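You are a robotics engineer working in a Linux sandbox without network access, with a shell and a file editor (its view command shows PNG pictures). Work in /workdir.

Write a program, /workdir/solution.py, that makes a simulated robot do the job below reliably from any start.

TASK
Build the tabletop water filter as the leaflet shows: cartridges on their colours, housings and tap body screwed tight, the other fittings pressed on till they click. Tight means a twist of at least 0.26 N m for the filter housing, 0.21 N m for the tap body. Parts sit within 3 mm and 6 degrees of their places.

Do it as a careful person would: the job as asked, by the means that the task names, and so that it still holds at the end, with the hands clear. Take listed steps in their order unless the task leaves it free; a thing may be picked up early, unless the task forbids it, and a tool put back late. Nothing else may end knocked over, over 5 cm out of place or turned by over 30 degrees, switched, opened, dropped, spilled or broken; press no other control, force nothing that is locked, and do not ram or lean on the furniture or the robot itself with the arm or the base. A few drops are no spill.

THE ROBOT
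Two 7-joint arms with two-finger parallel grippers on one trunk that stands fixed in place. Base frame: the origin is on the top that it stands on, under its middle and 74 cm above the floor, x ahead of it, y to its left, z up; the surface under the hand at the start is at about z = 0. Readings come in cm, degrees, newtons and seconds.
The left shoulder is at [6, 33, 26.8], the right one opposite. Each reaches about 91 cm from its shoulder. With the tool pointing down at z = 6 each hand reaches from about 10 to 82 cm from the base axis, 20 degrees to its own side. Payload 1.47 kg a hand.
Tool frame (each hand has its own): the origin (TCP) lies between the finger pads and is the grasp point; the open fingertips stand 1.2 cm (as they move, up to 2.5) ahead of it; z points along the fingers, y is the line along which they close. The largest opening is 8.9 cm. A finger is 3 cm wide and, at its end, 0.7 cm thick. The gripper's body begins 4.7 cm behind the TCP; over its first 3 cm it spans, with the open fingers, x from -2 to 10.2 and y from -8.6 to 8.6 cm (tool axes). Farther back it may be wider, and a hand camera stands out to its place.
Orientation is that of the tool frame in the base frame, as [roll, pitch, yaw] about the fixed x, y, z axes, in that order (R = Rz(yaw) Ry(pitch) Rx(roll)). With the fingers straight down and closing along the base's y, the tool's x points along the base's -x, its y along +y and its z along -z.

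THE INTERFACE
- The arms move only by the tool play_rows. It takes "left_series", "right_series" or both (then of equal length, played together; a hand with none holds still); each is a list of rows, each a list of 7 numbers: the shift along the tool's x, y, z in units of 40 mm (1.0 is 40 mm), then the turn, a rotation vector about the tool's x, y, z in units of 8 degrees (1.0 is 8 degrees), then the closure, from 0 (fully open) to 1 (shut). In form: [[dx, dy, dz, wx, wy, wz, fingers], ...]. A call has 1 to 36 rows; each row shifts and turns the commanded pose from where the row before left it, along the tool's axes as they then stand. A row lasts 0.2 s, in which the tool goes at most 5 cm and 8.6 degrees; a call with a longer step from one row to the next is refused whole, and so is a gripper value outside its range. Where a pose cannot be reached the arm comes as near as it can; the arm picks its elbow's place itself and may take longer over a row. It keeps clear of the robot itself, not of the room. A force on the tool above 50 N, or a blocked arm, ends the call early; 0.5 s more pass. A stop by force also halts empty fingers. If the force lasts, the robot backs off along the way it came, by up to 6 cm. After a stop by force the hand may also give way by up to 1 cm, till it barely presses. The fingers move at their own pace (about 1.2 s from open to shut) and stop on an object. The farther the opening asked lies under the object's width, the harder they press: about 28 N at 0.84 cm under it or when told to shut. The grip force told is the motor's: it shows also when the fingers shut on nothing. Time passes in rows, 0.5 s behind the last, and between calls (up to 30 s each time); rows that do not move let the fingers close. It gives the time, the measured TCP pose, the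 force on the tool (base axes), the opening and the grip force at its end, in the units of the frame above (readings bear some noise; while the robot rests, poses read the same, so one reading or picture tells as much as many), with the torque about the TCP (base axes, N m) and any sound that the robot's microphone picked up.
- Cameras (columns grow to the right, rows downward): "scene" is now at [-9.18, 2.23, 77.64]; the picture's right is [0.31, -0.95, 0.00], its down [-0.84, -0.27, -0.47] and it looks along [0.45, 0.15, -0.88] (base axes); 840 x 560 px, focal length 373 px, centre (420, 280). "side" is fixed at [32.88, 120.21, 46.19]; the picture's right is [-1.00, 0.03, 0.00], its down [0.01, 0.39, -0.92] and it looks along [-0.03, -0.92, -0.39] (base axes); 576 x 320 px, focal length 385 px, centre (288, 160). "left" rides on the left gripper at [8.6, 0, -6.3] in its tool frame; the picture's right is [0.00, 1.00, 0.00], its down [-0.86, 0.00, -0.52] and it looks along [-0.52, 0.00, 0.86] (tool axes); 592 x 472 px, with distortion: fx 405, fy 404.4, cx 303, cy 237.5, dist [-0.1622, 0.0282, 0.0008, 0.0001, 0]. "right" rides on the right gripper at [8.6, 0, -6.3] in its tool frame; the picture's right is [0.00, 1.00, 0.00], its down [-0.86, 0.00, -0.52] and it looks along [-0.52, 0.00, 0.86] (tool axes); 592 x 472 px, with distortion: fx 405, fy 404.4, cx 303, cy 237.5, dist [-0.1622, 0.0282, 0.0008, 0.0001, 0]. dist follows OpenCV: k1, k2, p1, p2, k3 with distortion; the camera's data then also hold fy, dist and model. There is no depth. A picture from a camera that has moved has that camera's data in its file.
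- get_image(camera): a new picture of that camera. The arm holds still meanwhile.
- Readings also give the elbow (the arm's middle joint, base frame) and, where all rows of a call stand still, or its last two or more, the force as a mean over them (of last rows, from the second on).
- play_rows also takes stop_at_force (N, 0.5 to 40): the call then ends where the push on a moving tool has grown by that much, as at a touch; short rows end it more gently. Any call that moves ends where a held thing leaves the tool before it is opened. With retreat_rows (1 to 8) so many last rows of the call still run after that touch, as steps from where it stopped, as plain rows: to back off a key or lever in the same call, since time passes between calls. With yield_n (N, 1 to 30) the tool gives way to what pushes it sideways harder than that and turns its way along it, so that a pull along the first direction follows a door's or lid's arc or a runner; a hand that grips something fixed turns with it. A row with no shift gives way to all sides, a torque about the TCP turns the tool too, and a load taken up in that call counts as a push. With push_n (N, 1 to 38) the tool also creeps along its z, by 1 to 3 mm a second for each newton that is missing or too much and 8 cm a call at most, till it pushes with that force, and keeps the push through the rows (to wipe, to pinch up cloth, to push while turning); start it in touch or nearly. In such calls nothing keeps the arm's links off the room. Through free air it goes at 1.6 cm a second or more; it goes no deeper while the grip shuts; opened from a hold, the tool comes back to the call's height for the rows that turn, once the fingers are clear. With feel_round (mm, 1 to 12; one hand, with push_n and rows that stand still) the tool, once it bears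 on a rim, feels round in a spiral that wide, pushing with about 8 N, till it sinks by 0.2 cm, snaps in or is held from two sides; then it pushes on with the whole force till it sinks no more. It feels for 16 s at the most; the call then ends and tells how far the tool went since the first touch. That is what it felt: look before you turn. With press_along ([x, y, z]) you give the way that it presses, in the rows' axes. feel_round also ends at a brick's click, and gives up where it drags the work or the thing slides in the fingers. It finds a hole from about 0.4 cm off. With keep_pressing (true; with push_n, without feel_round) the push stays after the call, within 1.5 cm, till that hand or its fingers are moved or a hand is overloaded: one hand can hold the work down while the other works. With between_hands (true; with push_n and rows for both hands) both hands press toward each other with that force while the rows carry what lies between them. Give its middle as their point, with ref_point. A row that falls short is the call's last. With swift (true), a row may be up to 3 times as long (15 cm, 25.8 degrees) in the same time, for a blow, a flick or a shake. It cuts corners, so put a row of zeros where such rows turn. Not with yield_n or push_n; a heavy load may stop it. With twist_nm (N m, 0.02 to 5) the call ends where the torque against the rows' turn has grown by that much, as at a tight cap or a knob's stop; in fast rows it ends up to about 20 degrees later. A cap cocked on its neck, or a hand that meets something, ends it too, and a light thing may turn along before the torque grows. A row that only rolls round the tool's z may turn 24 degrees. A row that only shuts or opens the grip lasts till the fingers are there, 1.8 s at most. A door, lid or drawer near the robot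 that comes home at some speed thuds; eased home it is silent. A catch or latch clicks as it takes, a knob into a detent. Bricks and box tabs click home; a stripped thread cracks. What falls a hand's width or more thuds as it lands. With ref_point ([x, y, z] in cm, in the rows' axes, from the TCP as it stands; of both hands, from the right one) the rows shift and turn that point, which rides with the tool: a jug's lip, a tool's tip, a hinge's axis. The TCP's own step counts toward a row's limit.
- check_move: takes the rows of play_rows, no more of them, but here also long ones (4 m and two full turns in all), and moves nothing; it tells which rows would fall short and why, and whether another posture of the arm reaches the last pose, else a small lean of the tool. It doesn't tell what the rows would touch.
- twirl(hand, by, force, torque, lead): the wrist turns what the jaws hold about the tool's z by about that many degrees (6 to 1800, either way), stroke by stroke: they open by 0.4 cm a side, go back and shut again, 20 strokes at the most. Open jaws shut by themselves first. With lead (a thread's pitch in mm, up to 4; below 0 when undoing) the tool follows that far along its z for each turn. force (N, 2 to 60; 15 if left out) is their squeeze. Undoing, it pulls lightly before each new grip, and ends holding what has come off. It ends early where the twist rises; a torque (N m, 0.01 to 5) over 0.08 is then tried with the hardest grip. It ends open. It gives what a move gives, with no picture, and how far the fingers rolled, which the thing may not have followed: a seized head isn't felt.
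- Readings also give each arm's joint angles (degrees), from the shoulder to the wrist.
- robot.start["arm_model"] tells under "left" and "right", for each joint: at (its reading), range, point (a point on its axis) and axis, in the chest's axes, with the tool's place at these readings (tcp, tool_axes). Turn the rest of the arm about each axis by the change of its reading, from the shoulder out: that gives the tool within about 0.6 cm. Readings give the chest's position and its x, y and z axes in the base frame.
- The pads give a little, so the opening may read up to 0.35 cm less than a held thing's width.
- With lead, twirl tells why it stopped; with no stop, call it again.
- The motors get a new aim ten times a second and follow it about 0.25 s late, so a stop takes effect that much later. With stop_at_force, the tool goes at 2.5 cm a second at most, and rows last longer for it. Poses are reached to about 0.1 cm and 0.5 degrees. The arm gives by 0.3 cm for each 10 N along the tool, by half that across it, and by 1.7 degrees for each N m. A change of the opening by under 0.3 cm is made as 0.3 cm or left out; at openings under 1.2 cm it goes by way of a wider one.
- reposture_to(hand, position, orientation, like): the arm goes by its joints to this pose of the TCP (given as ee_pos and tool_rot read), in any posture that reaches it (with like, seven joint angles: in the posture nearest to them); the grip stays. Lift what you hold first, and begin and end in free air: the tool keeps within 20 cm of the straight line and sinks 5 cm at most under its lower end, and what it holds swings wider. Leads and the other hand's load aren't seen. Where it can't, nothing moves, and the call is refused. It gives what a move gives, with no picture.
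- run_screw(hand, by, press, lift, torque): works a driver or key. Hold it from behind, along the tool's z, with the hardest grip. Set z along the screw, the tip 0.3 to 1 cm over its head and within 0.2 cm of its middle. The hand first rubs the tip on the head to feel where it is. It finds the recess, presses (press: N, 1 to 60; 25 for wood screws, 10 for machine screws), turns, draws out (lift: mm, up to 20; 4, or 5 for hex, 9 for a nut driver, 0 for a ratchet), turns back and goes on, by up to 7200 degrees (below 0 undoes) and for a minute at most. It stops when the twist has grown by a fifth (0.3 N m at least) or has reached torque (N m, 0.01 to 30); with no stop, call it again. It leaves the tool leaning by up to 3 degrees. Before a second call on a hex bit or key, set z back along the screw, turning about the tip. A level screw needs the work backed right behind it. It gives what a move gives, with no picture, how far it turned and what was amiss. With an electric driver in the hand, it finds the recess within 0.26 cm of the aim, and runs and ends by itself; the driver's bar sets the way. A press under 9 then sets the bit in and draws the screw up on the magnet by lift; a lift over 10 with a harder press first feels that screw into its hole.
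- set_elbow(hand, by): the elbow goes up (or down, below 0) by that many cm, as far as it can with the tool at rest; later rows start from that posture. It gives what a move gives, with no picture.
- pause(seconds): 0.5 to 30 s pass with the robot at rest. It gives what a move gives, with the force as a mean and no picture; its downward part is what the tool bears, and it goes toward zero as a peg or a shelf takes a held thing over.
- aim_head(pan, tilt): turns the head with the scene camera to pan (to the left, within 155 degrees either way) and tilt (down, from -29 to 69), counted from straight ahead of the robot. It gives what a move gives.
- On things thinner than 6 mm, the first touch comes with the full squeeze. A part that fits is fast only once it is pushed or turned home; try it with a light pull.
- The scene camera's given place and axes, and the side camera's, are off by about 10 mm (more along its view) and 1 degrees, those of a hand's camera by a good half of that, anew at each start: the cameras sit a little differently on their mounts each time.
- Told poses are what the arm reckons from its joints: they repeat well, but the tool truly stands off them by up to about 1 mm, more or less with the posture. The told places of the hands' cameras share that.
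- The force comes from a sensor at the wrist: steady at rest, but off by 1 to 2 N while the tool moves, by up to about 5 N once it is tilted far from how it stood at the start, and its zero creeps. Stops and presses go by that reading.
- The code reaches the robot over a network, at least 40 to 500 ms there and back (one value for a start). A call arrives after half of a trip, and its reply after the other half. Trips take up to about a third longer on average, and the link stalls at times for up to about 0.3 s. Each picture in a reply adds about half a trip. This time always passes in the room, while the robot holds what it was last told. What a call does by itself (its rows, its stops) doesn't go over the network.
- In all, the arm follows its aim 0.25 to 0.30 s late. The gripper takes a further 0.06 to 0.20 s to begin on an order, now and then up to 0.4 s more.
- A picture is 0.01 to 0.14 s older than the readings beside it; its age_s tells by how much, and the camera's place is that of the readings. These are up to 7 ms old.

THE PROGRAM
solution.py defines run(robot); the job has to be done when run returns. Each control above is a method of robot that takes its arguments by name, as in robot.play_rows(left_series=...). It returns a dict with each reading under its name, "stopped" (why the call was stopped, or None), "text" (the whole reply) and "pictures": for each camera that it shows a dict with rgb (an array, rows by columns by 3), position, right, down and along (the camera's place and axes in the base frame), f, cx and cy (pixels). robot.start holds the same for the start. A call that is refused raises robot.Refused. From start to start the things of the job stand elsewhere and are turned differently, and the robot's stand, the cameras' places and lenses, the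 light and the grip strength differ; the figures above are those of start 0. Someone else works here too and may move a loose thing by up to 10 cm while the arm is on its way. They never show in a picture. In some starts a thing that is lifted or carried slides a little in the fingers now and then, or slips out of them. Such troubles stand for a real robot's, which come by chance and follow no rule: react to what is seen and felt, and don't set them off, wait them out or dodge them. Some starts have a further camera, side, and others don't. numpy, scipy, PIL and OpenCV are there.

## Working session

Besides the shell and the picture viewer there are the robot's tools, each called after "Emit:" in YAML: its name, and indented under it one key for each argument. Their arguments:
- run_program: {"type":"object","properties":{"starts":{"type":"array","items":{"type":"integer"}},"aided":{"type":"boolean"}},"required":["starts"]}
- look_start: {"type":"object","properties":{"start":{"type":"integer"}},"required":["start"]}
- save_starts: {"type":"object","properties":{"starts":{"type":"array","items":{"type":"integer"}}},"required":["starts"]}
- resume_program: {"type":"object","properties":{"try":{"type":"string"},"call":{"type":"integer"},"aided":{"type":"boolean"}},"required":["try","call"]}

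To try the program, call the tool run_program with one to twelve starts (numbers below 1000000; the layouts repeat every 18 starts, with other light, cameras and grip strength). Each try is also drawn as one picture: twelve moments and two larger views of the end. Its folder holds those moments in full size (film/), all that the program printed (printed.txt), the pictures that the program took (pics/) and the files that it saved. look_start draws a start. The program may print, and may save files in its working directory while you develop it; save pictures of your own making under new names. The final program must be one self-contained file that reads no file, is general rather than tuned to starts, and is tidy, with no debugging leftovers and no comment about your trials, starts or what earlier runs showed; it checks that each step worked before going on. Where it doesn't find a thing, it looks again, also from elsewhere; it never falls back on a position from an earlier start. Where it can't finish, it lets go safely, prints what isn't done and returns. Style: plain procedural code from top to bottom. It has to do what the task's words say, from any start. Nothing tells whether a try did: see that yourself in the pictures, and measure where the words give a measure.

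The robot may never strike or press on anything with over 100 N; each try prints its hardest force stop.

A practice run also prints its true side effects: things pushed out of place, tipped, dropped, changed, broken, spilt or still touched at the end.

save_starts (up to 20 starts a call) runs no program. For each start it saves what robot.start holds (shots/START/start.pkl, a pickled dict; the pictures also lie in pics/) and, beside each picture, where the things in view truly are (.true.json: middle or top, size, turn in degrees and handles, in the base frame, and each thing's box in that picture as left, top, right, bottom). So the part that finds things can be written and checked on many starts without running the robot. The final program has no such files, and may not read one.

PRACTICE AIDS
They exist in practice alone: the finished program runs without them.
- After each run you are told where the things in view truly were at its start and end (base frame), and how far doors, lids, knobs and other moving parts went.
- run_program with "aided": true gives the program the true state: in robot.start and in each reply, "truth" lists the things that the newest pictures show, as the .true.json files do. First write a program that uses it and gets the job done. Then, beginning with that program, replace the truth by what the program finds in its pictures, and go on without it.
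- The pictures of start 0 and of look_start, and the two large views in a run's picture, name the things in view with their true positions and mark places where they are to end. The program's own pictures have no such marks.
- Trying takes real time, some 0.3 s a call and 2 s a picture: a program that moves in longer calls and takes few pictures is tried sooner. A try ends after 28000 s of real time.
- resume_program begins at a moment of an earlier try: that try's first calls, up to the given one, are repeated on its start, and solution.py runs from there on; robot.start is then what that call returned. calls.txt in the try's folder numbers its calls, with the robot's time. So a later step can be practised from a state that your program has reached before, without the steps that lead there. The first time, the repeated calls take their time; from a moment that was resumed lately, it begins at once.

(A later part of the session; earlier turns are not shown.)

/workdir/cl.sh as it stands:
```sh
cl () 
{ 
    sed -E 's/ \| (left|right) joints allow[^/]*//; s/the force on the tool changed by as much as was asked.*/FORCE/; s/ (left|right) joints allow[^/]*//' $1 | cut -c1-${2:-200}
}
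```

View /workdir/v/a.png

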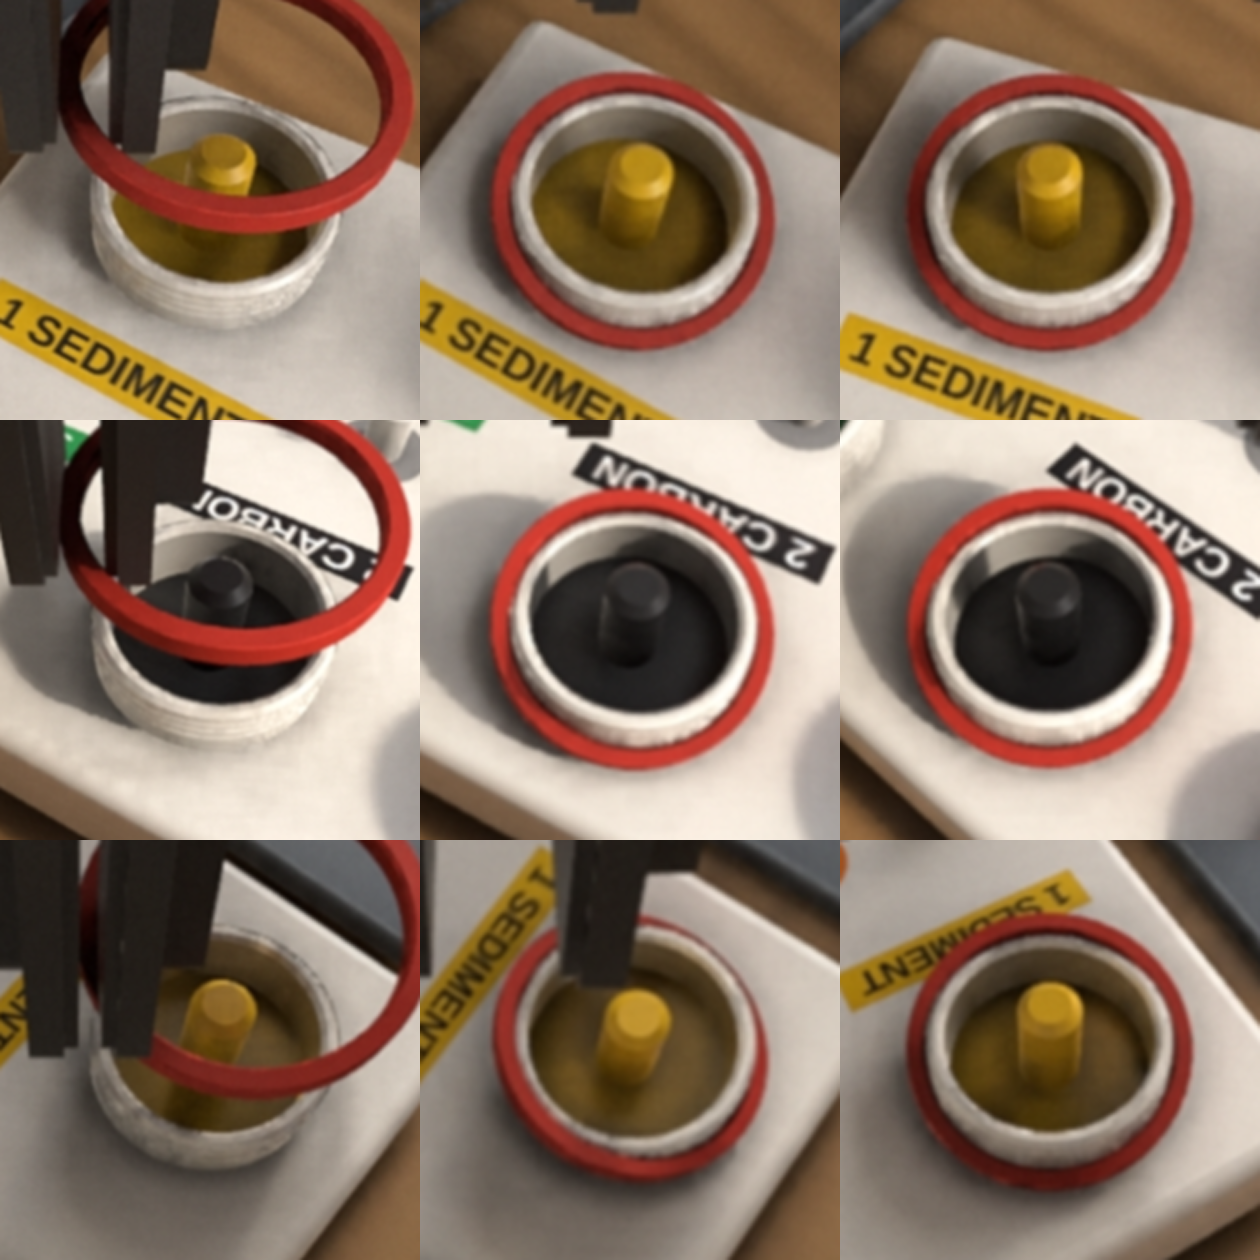

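```bash
cd /workdir && . ./cl.sh; cl runs/010_start21/notes.txt 150 | grep -E '^[0-9]' | awk '$2>160' | grep -vE ' (base|see|down|grip) ' | cut -c1-150
```

```text
99 183 held yellow cartridge 0.55 [-0.07 0 -0.06 -0.13 0.30 -0.29] | 0.55 [-0.06 -0.01 -0.07 -0.16 0.29 -0.60]
100 188 touch yellow cartridge -0.02 [-0.03 0.01] [-0.60 0 1.00] 
103 190 after yellow cartridge 0.61 [-0.10 0 -0.02 -0.11 0.70 1.05] 0.61 true [0.08 -0.06 -0.10 0 -134.0]
103 190 PLAN black cartridge left True 0 0.07 3.80 0.80 [6.24 -13.2 0.01]
110 202 held black cartridge 0.63 [-0.05 0 -0.04 -0.22 -0.22 -0.28] | 0.63 [-0.03 0 -0.05 -0.25 -0.36 -0.60]
111 207 touch black cartridge 0.04 [0.07 0.01] [-0.80 -0.10 0.90] 
114 210 after black cartridge 0.62 [0 0.11 -0.04 0.57 0.32 -0.31] 0.62 true [-0.02 0.05 -0.10 0 -124.0]
114 210 PLAN green cartridge right True 0 0.06 3.80 0.80 [32.8 12.5 0.51]
127 237 held green cartridge 0.61 [-0.02 0 -0.02 -0.08 -0.03 0.09] | 0.62 [-0.02 0 -0.02 -0.10 0.01 0.40]
128 241 touch green cartridge 0.39 [0.03 -0.02] [-0.10 0 1.00] 
131 244 after green cartridge 0.67 [0.04 0.08 0 0.58 -0.32 0.84] 0.66 true [0.05 0.03 -0.10 0 -162.0]
131 244 PLAN housing right True 0 0.06 5.60 0.80 [42.7 5.18 0.50]
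137 255 held housing 0.61 [0.02 -0.02 -0.07 0.03 0.04 -0.04] | 0.62 [0.05 -0.02 -0.12 0.04 -0.05 -0.78]
139 260 held housing 0.63 [0.02 0.01 -0.03 -0.09 -0.13 0.15] | 0.63 [0.03 0.01 -0.04 -0.07 -0.13 0.90]
140 262 touch housing 0.90 [-0.01 -0.01] [-0.60 0.20 1.50] 
141 266 stroke housing 150 150.3 [0.08 0.12 -0.10] [-1.30 -1.30 5.40 -0.02 0.04 0.05] None
144 277 stroke housing 280 430.1 [-0.03 0.05 -0.22] [-3.10 -2.10 7.90 -0.05 0.07 0.04] None
147 287 stroke housing 280 710.3 [0.02 0.01 -0.17] [-2.10 -1.30 5.50 -0.07 0.02 0.05] None
150 301 stroke housing 280 990.6 [0.07 -0.07 -0.24] [-1.30 -0.20 4.60 0.05 0.05 0.04] None
153 311 stroke housing 280 1086.9 [0.04 0.10 -0.09] [0.60 2.40 0.60 -0.04 -0.14 -0.24] stopped in row 14 (r
154 312 twist 0.06 71.3 
155 313 twist 0.16 69.8 
156 314 twist 0.58 67.9 
159 316 after housing 0.74 [0.02 0.04 0.14 0.42 -0.24 0.69] 0.73 true [0 0.04 0.30 0 -108.0]
159 316 PLAN housing right True 0 0.05 5.60 0.80 [42.7 13.8 0.50]
165 328 held housing 0.60 [-0.02 0 -0.04 -0.28 0.09 0.77] | 0.61 [-0.02 -0.01 -0.05 -0.32 0.07 1.45]
167 333 held housing 0.63 [0 -0.01 0 -0.11 -0.02 0.12] | 0.62 [0 -0.01 0 -0.14 -0.01 0.49]
168 335 touch housing 0.88 [-0.02 -0.01] [0.20 -0.10 0.50] 
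169 340 stroke housing 150 150.2 [0.01 0.08 -0.10] [-2.40 -0.80 3.70 -0.09 -0.33 0.04] None
172 350 stroke housing 280 430.2 [0.04 -0.07 -0.17] [-4.40 -0.20 8.20 0 -0.24 0.04] None
175 360 stroke housing 280 710.4 [0.03 -0.11 -0.20] [-1.60 -3.80 5.90 -0.13 -0.32 0.04] None
178 374 stroke housing 280 990.4 [0.03 -0.12 -0.20] [0 -1.90 6.90 0.01 0.41 0.03] None
181 384 stroke housing 280 1086.9 [0.19 0.17 -0.07] [1.30 3.40 0.30 0.12 0.07 -0.24] stopped in row 14 (r
182 386 twist 0.23 62.0 
183 386 twist 0.24 60.1 
184 388 twist 0.61 58.3 
187 390 after housing 0.67 [0.02 0.03 0.13 0.38 -0.30 0.04] 0.66 true [-0.06 0.02 0.30 0 -118.0]
187 390 PLAN housing left False 20.0 70.0 5.60 0.80 [50.9 4.11 2.80]
200 418 held housing 0.72 [0.03 0 0 0 0.01 0.11] | 0.72 [0.04 0 0 0.02 0.49 0.18]
201 421 set housing 0.09
203 423 PLAN housing right True 0 0.05 5.60 0.80 [36.2 10.7 0.50]
216 450 held housing 0.58 [-0.01 0 -0.06 -0.10 0.07 0.34] | 0.58 [0 0 -0.08 -0.13 0.03 0.39]
218 454 held housing 0.60 [0.01 0 -0.02 0.03 0.03 0.15] | 0.60 [0.02 0 -0.03 0.02 0.01 0.36]
219 457 touch housing 0.95 [-0.01 -0.02] [-0.40 -0.20 0.70] 
220 461 stroke housing 150 150.2 [0.04 0.02 -0.08] [-1.50 -0.60 3.10 -0.06 0.02 0.04] None
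223 471 stroke housing 270 420.4 [0.03 -0.06 -0.17] [-1.10 -1.50 7.30 -0.01 0.15 0.04] None
226 481 stroke housing 280 700.9 [0.05 -0.12 -0.19] [-0.80 -2.80 5.40 -0.07 0.08 0.03] None
229 495 stroke housing 280 980.9 [0.11 -0.14 -0.20] [-3.30 -5.90 6.80 -0.31 0.07 0.04] None
232 505 stroke housing 280 1089.4 [0.21 0.17 -0.06] [-0.40 0 0.90 0.23 0.03 -0.39] stopped in row 15 (r
233 506 twist 0.50 49.4 
236 509 after housing 0.71 [0.05 0.03 0.16 0.31 -0.47 -1.22] 0.71 true [0.02 0.02 0.30 0 173.0]
236 509 PLAN tap washer right True 0 0.10 3.80 0.80 [28.0 -62.2 1.20]
244 527 held tap washer 0.57 [-0.09 -0.01 0.08 0 1.16 0.02] | 0.58 [-0.12 -0.01 0.11 0.18 1.32 0.27]
245 531 touch tap washer -0.04 [-0.10 -0.08] [0.20 -0.20 0] 
248 533 after tap washer 0.71 [-0.03 0.06 -0.18 -1.93 -1.64 -0.39] 0.70 true [0.04 -0.02 -0.10 0 109.0]
248 533 PLAN drip well right True 30.0 30.1 5.60 0.80 [36.3 -62.0 0.50]
255 551 held drip well 0.20 [0.11 -0.06 0.05 -0.03 0.20 -0.63] | 0.42 [0.20 -0.01 0.69 0.65 -0.82 0.03]
257 553 held drip well 0.46 [0.01 -0.01 -0.01 0.10 -0.04 0.17] | 0.47 [0.01 -0.01 -0.01 0.17 -0.01 0.17]
258 556 touch drip well 0.50 [0 0] [-0.40 0.40 0.50] 
259 557 push 6 [-0.20 1.40 6.40] [0 -0.02 -0.06] 
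260 558 push 11 [0.60 2.20 7.40] [0 -0.02 -0.23] 
261 559 push 11 [1.40 2.40 10.0] [-0.01 -0.05 -0.26] 
263 561 felt drip well 0.27 [0.07 0] 
266 564 after drip well 0.35 [0.15 -0.08 0.03 -0.33 -2.77 0.69] 0.30 true [-0.08 -0.43 -0.10 5.00 -91.0]
266 564 PLAN mineral cartridge right False 45.9 45.0 3.20 0.80 [6.90 -43.3 1.61]
267 571 TROUBLE the right hand did not get there: None right hand out of reach, approached as far as the arm can: row 22 (row 22: the arm would meet t
268 572 PLAN mineral cartridge right False 45.9 45.0 3.20 0.80 [6.90 -43.3 1.61]
277 588 held mineral cartridge 0.59 [-0.03 -0.01 -0.02 0.01 -0.29 0.12] | 0.60 [-0.02 -0.01 -0.03 0.03 -0.44 0.17]
278 591 set mineral cartridge 0.09
280 593 PLAN mineral cartridge right True 0 1.35 3.20 0.80 [18.2 -7.18 0.01]
288 607 held mineral cartridge 0.63 [0.02 0 -0.09 0.03 -0.26 0.14] | 0.66 [0.04 0 -0.10 0.06 -0.45 0.20]
289 609 touch mineral cartridge 1.30 [0.06 0] [0.10 -0.20 -0.10] 
290 610 push 6 [-0.40 0.20 3.70] [-0.03 0.03 -0.18] 
291 612 push 11 [1.00 1.50 2.90] [-0.06 0 -0.55] 
292 612 push 11 [0.60 1.90 7.90] [-0.09 0 -0.66] 
294 615 felt mineral cartridge 0.64 [0.04 0.05] 
295 616 push 11 [-0.70 1.40 9.30] [-0.02 -0.02 -0.03] 
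296 617 push 17 [-1.50 1.10 15.2] [-0.02 -0.03 -0.12] 
297 618 push 17 [-2.00 0.60 15.9] [-0.02 -0.04 -0.16] 
298 619 push 22 [2.40 0 13.4] [-0.06 -0.02 -0.53] snap
302 623 after mineral cartridge 0.62 [-0.02 -0.05 0.09 0.48 0.84 -0.32] 0.63 true None
302 623 PLAN drip grid right True 15.0 15.5 1.30 0.80 [36.2 -52.7 0.50]
310 638 held drip grid 0.39 [0.03 -0.01 -0.02 -0.04 -0.27 -0.52] | 0.41 [0.17 -0.03 -0.25 0.25 0.91 -0.17]
311 642 touch drip grid 0.80 [-0.09 0.05] [-0.10 0.10 0.80] 
312 643 push 6 [-0.10 -0.70 4.50] [-0.03 0.03 0.01] 
313 644 push 11 [-0.40 -1.20 11.5] [0 0.06 -0.07] 
315 646 felt drip grid 0.76 [-0.16 -0.04] 
317 650 touch drip grid 0.76 [-0.17 0.07] [-0.20 -0.30 1.10] 
318 651 push 6 [-0.10 -1.10 4.80] [-0.03 0.04 -0.01] 
319 652 push 11 [-0.20 -1.20 11.5] [-0.02 0.05 -0.04] 
321 654 felt drip grid 0.71 [-0.22 -0.05] 
324 656 after drip grid 0.51 [-0.02 -0.05 0.51 -0.18 1.05 0.88] 0.52 true [-0.01 0.36 0.80 10.0 -91.0]
324 656 PLAN tap body right False 30.0 60.0 2.80 0.80 [18.8 -32.4 1.40]
334 673 held tap body 0.40 [-0.13 0.06 0 -0.09 -0.58 -1.64] | 0.54 [-0.04 -0.02 0.13 0.01 3.78 0.53]
335 676 set tap body -0.06
337 679 PLAN tap body left True 0 12.1 2.80 0.80 [34.7 9.23 0.51]
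348 702 LOST it has slipped out of the fingers/ heard: thud / stopped in row 12 (left hand): the held thing left the tool; the commanded pose is now t
352 707 finds tap body [[0.56 [6.45 -7.96 1.42] 0]]
352 707 ERROR tap body Trouble('no hand finds a way to move it') 
352 707 PLAN flow knob right True 0 12.1 2.80 0.80 [12.4 -64.9 0.01]
364 751 held flow knob 0.44 [-0.04 -0.01 -0.04 0.01 -0.12 0.04] | 0.48 [0.03 -0.01 0.01 0.03 -7.70 0.26]
365 755 touch flow knob 0.94 [0.01 -0.09] [0.80 -0.50 1.60] 
366 756 push 6 [0.60 -0.40 4.70] [0 -0.03 -0.01] 
367 757 push 11 [1.00 1.50 8.70] [0.02 -0.01 -0.12] snap
369 759 felt flow knob 0.82 [-0.02 -0.10] snap
373 763 after flow knob 0.02 [-0.08 0.19 0.38 0.02 -0.08 1.50] 0.02 true None
373 763 ERROR orange elbow Trouble('no hand finds a way to move it') 
373 763 ERROR red elbow Trouble('no hand finds a way to move it') 
373 763 PLAN gauge left True 15.0 37.2 4.00 0.80 [16.8 -26.5 0.01]
380 782 TROUBLE a move was refused: it found no way there; nothing moved 
381 784 PLAN gauge left True 15.0 37.8 4.00 0.80 [16.8 -26.5 0.01]
382 787 TROUBLE the left hand did not get there: None left hand out of reach, approached as far as the arm can: row 7 (row 7: the arm would meet the o
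383 788 PLAN gauge left True 15.0 37.8 4.00 0.80 [16.8 -26.5 0.01]
384 790 TROUBLE the left hand did not get there: None left hand out of reach, approached as far as the arm can: row 1 (row 1: the arm would meet the o
385 791 PLAN gauge left True 15.0 37.8 4.00 0.80 [16.8 -26.5 0.01]
386 793 TROUBLE the left hand did not get there: None left hand out of reach, approached as far as the arm can: row 1 (row 1: the arm would meet the o
387 794 PLAN gauge left True 15.0 37.2 4.00 0.80 [16.8 -26.5 0.01]
399 820 held gauge 0.52 [0.01 -0.02 -0.03 -0.05 -0.34 -0.08] | 0.52 [0.02 -0.03 -0.04 -0.09 -0.38 -0.59]
400 827 touch gauge 2.45 [1.84 -0.95] [-0.20 -0.20 -0.50] 
400 827 TROUBLE the gauge does not go onto its seat
403 836 held gauge 0.48 [-0.02 0.01 0.03 -0.06 -0.16 -0.55] | 0.49 [0.02 0.02 0.23 -0.05 -9.08 0.21]
404 837 set gauge 1.81
404 837 ERROR gauge Trouble('the spot for the gauge is not free') / stopped in row 5 (left hand): FORCE
```

```bash
cd /workdir && . ./cl.sh; cl runs/010_start22/notes.txt 250 | grep -E '^[0-9]' | awk '$2>174' | grep -vE ' (base|down|grip) '; ls runs/007_start1 runs/007_start9| head -20; grep -h -i ring runs/007_start*/notes.txt | head -20 | cut -c1-160
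```

```text
86 175 ERROR ring Trouble('no hand finds a way to move it') 
86 175 ERROR ring Trouble('no hand finds a way to move it') 
86 175 PLAN yellow cartridge left True 0 0.05 3.80 0.80 [30.2 43.9 0.01]
93 195 see yellow cartridge 0.68 [-0.01 -0.07 0.02 0.09 -0.22 1.53]
99 207 held yellow cartridge 0.61 [-0.06 0.01 -0.05 -0.24 -0.01 -0.30] | 0.62 [-0.04 0.01 -0.06 -0.31 -0.05 -0.73]
100 211 touch yellow cartridge 2.11 [0.06 0] [-0.30 -0.10 0.10] 
101 212 push 6 [-0.20 0 -0.10] [-0.14 0.03 -0.33] 
102 213 push 11 [1.60 -1.40 -0.10] [-0.13 0.15 -0.87] 
103 215 push 11 [1.60 -1.70 0.60] [-0.25 0.20 -1.36] 
104 216 push 11 [2.00 -2.20 0.70] [-0.31 0.27 -1.86] 
106 219 felt yellow cartridge 0.09 [-0.32 0.02] 
109 221 after yellow cartridge 0.65 [-0.11 -0.07 0.02 -0.52 0.25 -0.25] 0.65 true [0.07 -0.04 -0.10 0 -62.0]
109 221 PLAN black cartridge left True 0 0.05 3.80 0.80 [63.4 24.0 0.01]
111 226 see black cartridge 0.81 [-0.05 0.03 0.01 -0.20 -0.09 1.59]
115 235 held black cartridge 0.67 [0.02 0 -0.03 -0.03 0.15 -0.26] | 0.66 [0.03 0 -0.04 -0.03 0.14 -0.65]
116 241 touch black cartridge -0.04 [0 0.04] [-0.10 0.30 1.10] 
119 244 after black cartridge 0.66 [-0.01 -0.03 -0.09 -0.46 0.20 -0.59] 0.66 true [0.15 -0.03 -0.10 0 34.0]
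119 244 PLAN green cartridge left True 0 0.05 3.80 0.80 [34.6 29.1 0.51]
121 248 see green cartridge 0.67 [0.02 -0.03 0.01 -0.05 -0.21 0.32]
124 257 LOST it has slipped out of the fingers/ heard: thud / stopped in row 14 (left hand): the held thing left the tool; the commanded pose is now the measured one
128 263 finds green cartridge [[0.60 [63.7 4.66 1.74] -0.03]]
128 263 PLAN green cartridge left False 20.0 20.0 3.80 0.80 [59.2 5.70 1.90]
130 268 see green cartridge 0.57 [0.04 0.06 -0.02 1.63 -0.23 0.03]
136 281 held green cartridge 0.49 [-0.10 0 0 0.01 0.65 -0.26] | 0.50 [-0.10 0 0.03 0.03 0.92 -0.24]
137 284 set green cartridge 0.01
139 288 PLAN green cartridge left False 30.0 60.0 3.80 0.80 [12.2 -4.34 1.90]
141 294 see green cartridge 0.60 [0.03 0.21 -0.08 0.25 0.06 0]
143 299 TROUBLE no free way for the left hand
145 302 ERROR green cartridge Trouble('the left hand did not get there: None')  left hand out of reach, approached as far as the arm can: row 2 (row 2: the arm would meet the other arm; short by 4.1 cm and 0.0 degrees) /
runs/007_start1:
calls.txt
film
film.png
log.pkl
notes.txt
o
pics
printed.txt
solution.py
state0035.pkl
state0044.pkl
state0058.pkl
state0072.pkl
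state0088.pkl
state0106.pkl
state0124.pkl

runs/007_start9:
calls.txt
35 87 things [base ring  peg t spout housi housi housi green yello miner ring ring ring red e orang flow  gauge drip  black tap w tap b drip ]
35 87 PLAN ring right True 0 0.16 5.60 0.80
37 102 see ring 0.77 [-0.02 -0.21 0.04 0.18 0.04 -3.07]
39 105 see ring 0.78 [0.01 0.04 0.10 0.70 -0.24 0.13]
40 108 down ring [0 0.03 0.02 0 -0.20 0.19] None
41 109 grip ring 5.52 0.70
43 113 held ring 0.01 [-0.02 0 0 -0.02 -1.13 0] [0.07 0.03 0.08 0.48 0.95 0.49]
48 121 after ring 0.07 [-0.04 0.20 -0.33 -0.75 -0.29 -1.33] true [2.08 26.2 -0.30 9.00 -104.0]
48 121 PLAN ring left False 15.0 15.0 5.60 0.80
51 131 see ring 0.69 [0.10 0.08 0.04 -0.11 -0.11 1.87]
53 134 see ring 0.72 [-0.02 -0.03 0.02 0.11 -0.06 0.26]
54 136 down ring [0.01 0.02 -0.01 -0.18 0.40 -0.32] None
55 138 grip ring 5.33 0.20
57 142 held ring 0.01 [0.05 0 0.01 -0.01 0.17 0.01] [0.07 0.04 0.09 0.48 0.85 0.50]
62 149 after ring 0 [-0.19 -0.10 -0.10 -0.14 0.03 -0.43] true [-7.85 -10.6 -2.60 0 -90.0]
35 97 things [base ring  peg t spout housi housi housi green yello miner ring ring ring red e orang flow  gauge drip  black tap w tap b drip ]
35 77 things [base ring  peg t spout housi housi housi green yello miner ring ring ring red e orang flow  gauge drip  black tap w tap b drip ]
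35 77 PLAN ring right True 0 0.19 5.60 0.80
37 91 see ring 0.70 [0.09 -0.08 -0.14 0.33 0.03 0.96]
39 93 see ring 0.76 [0 0.01 0.04 0.70 0.02 -0.10]
```

```bash
cd /workdir && cat t24.py; python3 t24.py 10 22 122 124; python3 t24.py 10 21 343 348; python3 t24.py 10 22 142 145;  python3 t24.py 10 21 267 267; python3 t24.py 10 21 379 383
```

```text
from dv import *
import sys
run,st,a,b=map(int,sys.argv[1:5]); L=lg.load(run,st)
for i in range(a,b+1):
    n,kw,r,cpu=L[i]
    if isinstance(r,str): print(i,n,'REFUSED',r[:200]); continue
    h=kw.get('hand') or kw.get('camera') or ('left' if 'left_series' in kw else 'right')
    if n=='get_image': print(i,n,h); continue
    rows=kw.get(h+'_series',[])
    print(i,n,h,'%.1f'%r['t'],len(rows),'rows',{k:v for k,v in kw.items() if not k.endswith('series') and k not in('hand','position','orientation','like')},r[h+'_ee_pos'],r[h+'_tool_rot'],'F',r[h+'_contact_force'],'op',r[h+'_opening'],r[h+'_gripper_force'],r.get('heard') or '',(r['stopped'] or '')[:70])
    if len(sys.argv)>5: print(np.array(rows)[:8])
122 play_rows left 251.5 12 rows {'stop_at_force': 6} [34.7, 29.15, 9.29] [-179.9, -0.3, -10.7] F [0.2, 0.1, 0.2] op 5.4 0.0  
123 play_rows left 253.2 1 rows {} [34.71, 29.14, 9.31] [-179.9, -0.3, -10.7] F [0.0, 0.0, 0.2] op 3.65 27.5  
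124 play_rows left 256.6 19 rows {} [47.61, -4.42, 21.83] [-179.9, -0.1, -46.3] F [0.1, -0.2, -0.7] op 0.0 9.1 thud stopped in row 14 (left hand): the held thing left the tool; the comma
343 reposture_to left 692.8 0 rows {} [34.7, 9.21, 15.02] [-179.9, 0.1, -40.1] F [0.9, 0.8, -0.6] op 6.16 0.1  
344 play_rows left 693.8 2 rows {} [34.75, 9.23, 10.81] [180.0, 0.2, -40.1] F [1.2, 0.4, -0.4] op 4.37 0.3  
345 get_image left
346 play_rows left 697.3 13 rows {'stop_at_force': 6} [34.63, 9.24, 5.87] [179.6, -0.1, -41.1] F [0.9, 0.8, -0.5] op 4.37 0.1  
347 play_rows left 698.7 1 rows {} [34.64, 9.23, 5.89] [179.6, -0.1, -41.5] F [1.1, 0.5, -0.1] op 2.76 28.3  
348 play_rows left 701.7 24 rows {} [21.98, -10.98, 20.52] [179.6, 0.2, -105.7] F [0.8, 0.8, -0.3] op 0.0 21.9 thud stopped in row 12 (left hand): the held thing left the tool; the comma
142 play_rows left 297.8 14 rows {'stop_at_force': 6} [13.61, -10.88, 3.1] [179.9, 30.0, -80.7] F [0.3, -0.3, 0.1] op 5.36 0.1  
143 play_rows left 299.4 1 rows {} [13.6, -10.9, 3.12] [179.9, 30.0, -80.7] F [0.1, -0.3, 0.3] op 3.8 28.1  
144 play_rows left 300.7 2 rows {} [13.58, -10.9, 7.13] [179.9, 30.0, -80.7] F [0.0, -0.2, -0.6] op 3.8 27.6  
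145 play_rows left 302.1 4 rows {} [13.55, -10.87, 12.09] [179.9, 30.0, -80.7] F [0.2, -0.5, -0.5] op 3.8 28.3  
267 play_rows right 571.1 23 rows {} [13.03, -42.71, 9.61] [166.0, -44.4, -161.0] F [0.8, 0.6, 0.2] op 4.81 0.0  
379 reposture_to left 781.9 0 rows {} [17.24, -7.48, 43.93] [179.9, -0.3, -74.1] F [0.8, 0.7, -0.6] op 8.89 0.1  
380 reposture_to REFUSED it found no way there; nothing moved
381 play_rows left 783.7 2 rows {} [17.34, -7.37, 43.94] [179.9, -0.3, -74.0] F [1.0, 0.9, -0.4] op 5.59 0.1  
382 play_rows left 786.8 16 rows {} [18.49, -20.77, 29.73] [175.0, 8.5, -26.0] F [0.9, 0.8, -0.4] op 5.59 0.1  
383 play_rows left 787.9 2 rows {} [18.46, -20.74, 29.74] [175.0, 8.4, -26.2] F [0.6, 0.7, -0.8] op 5.59 0.1  
```

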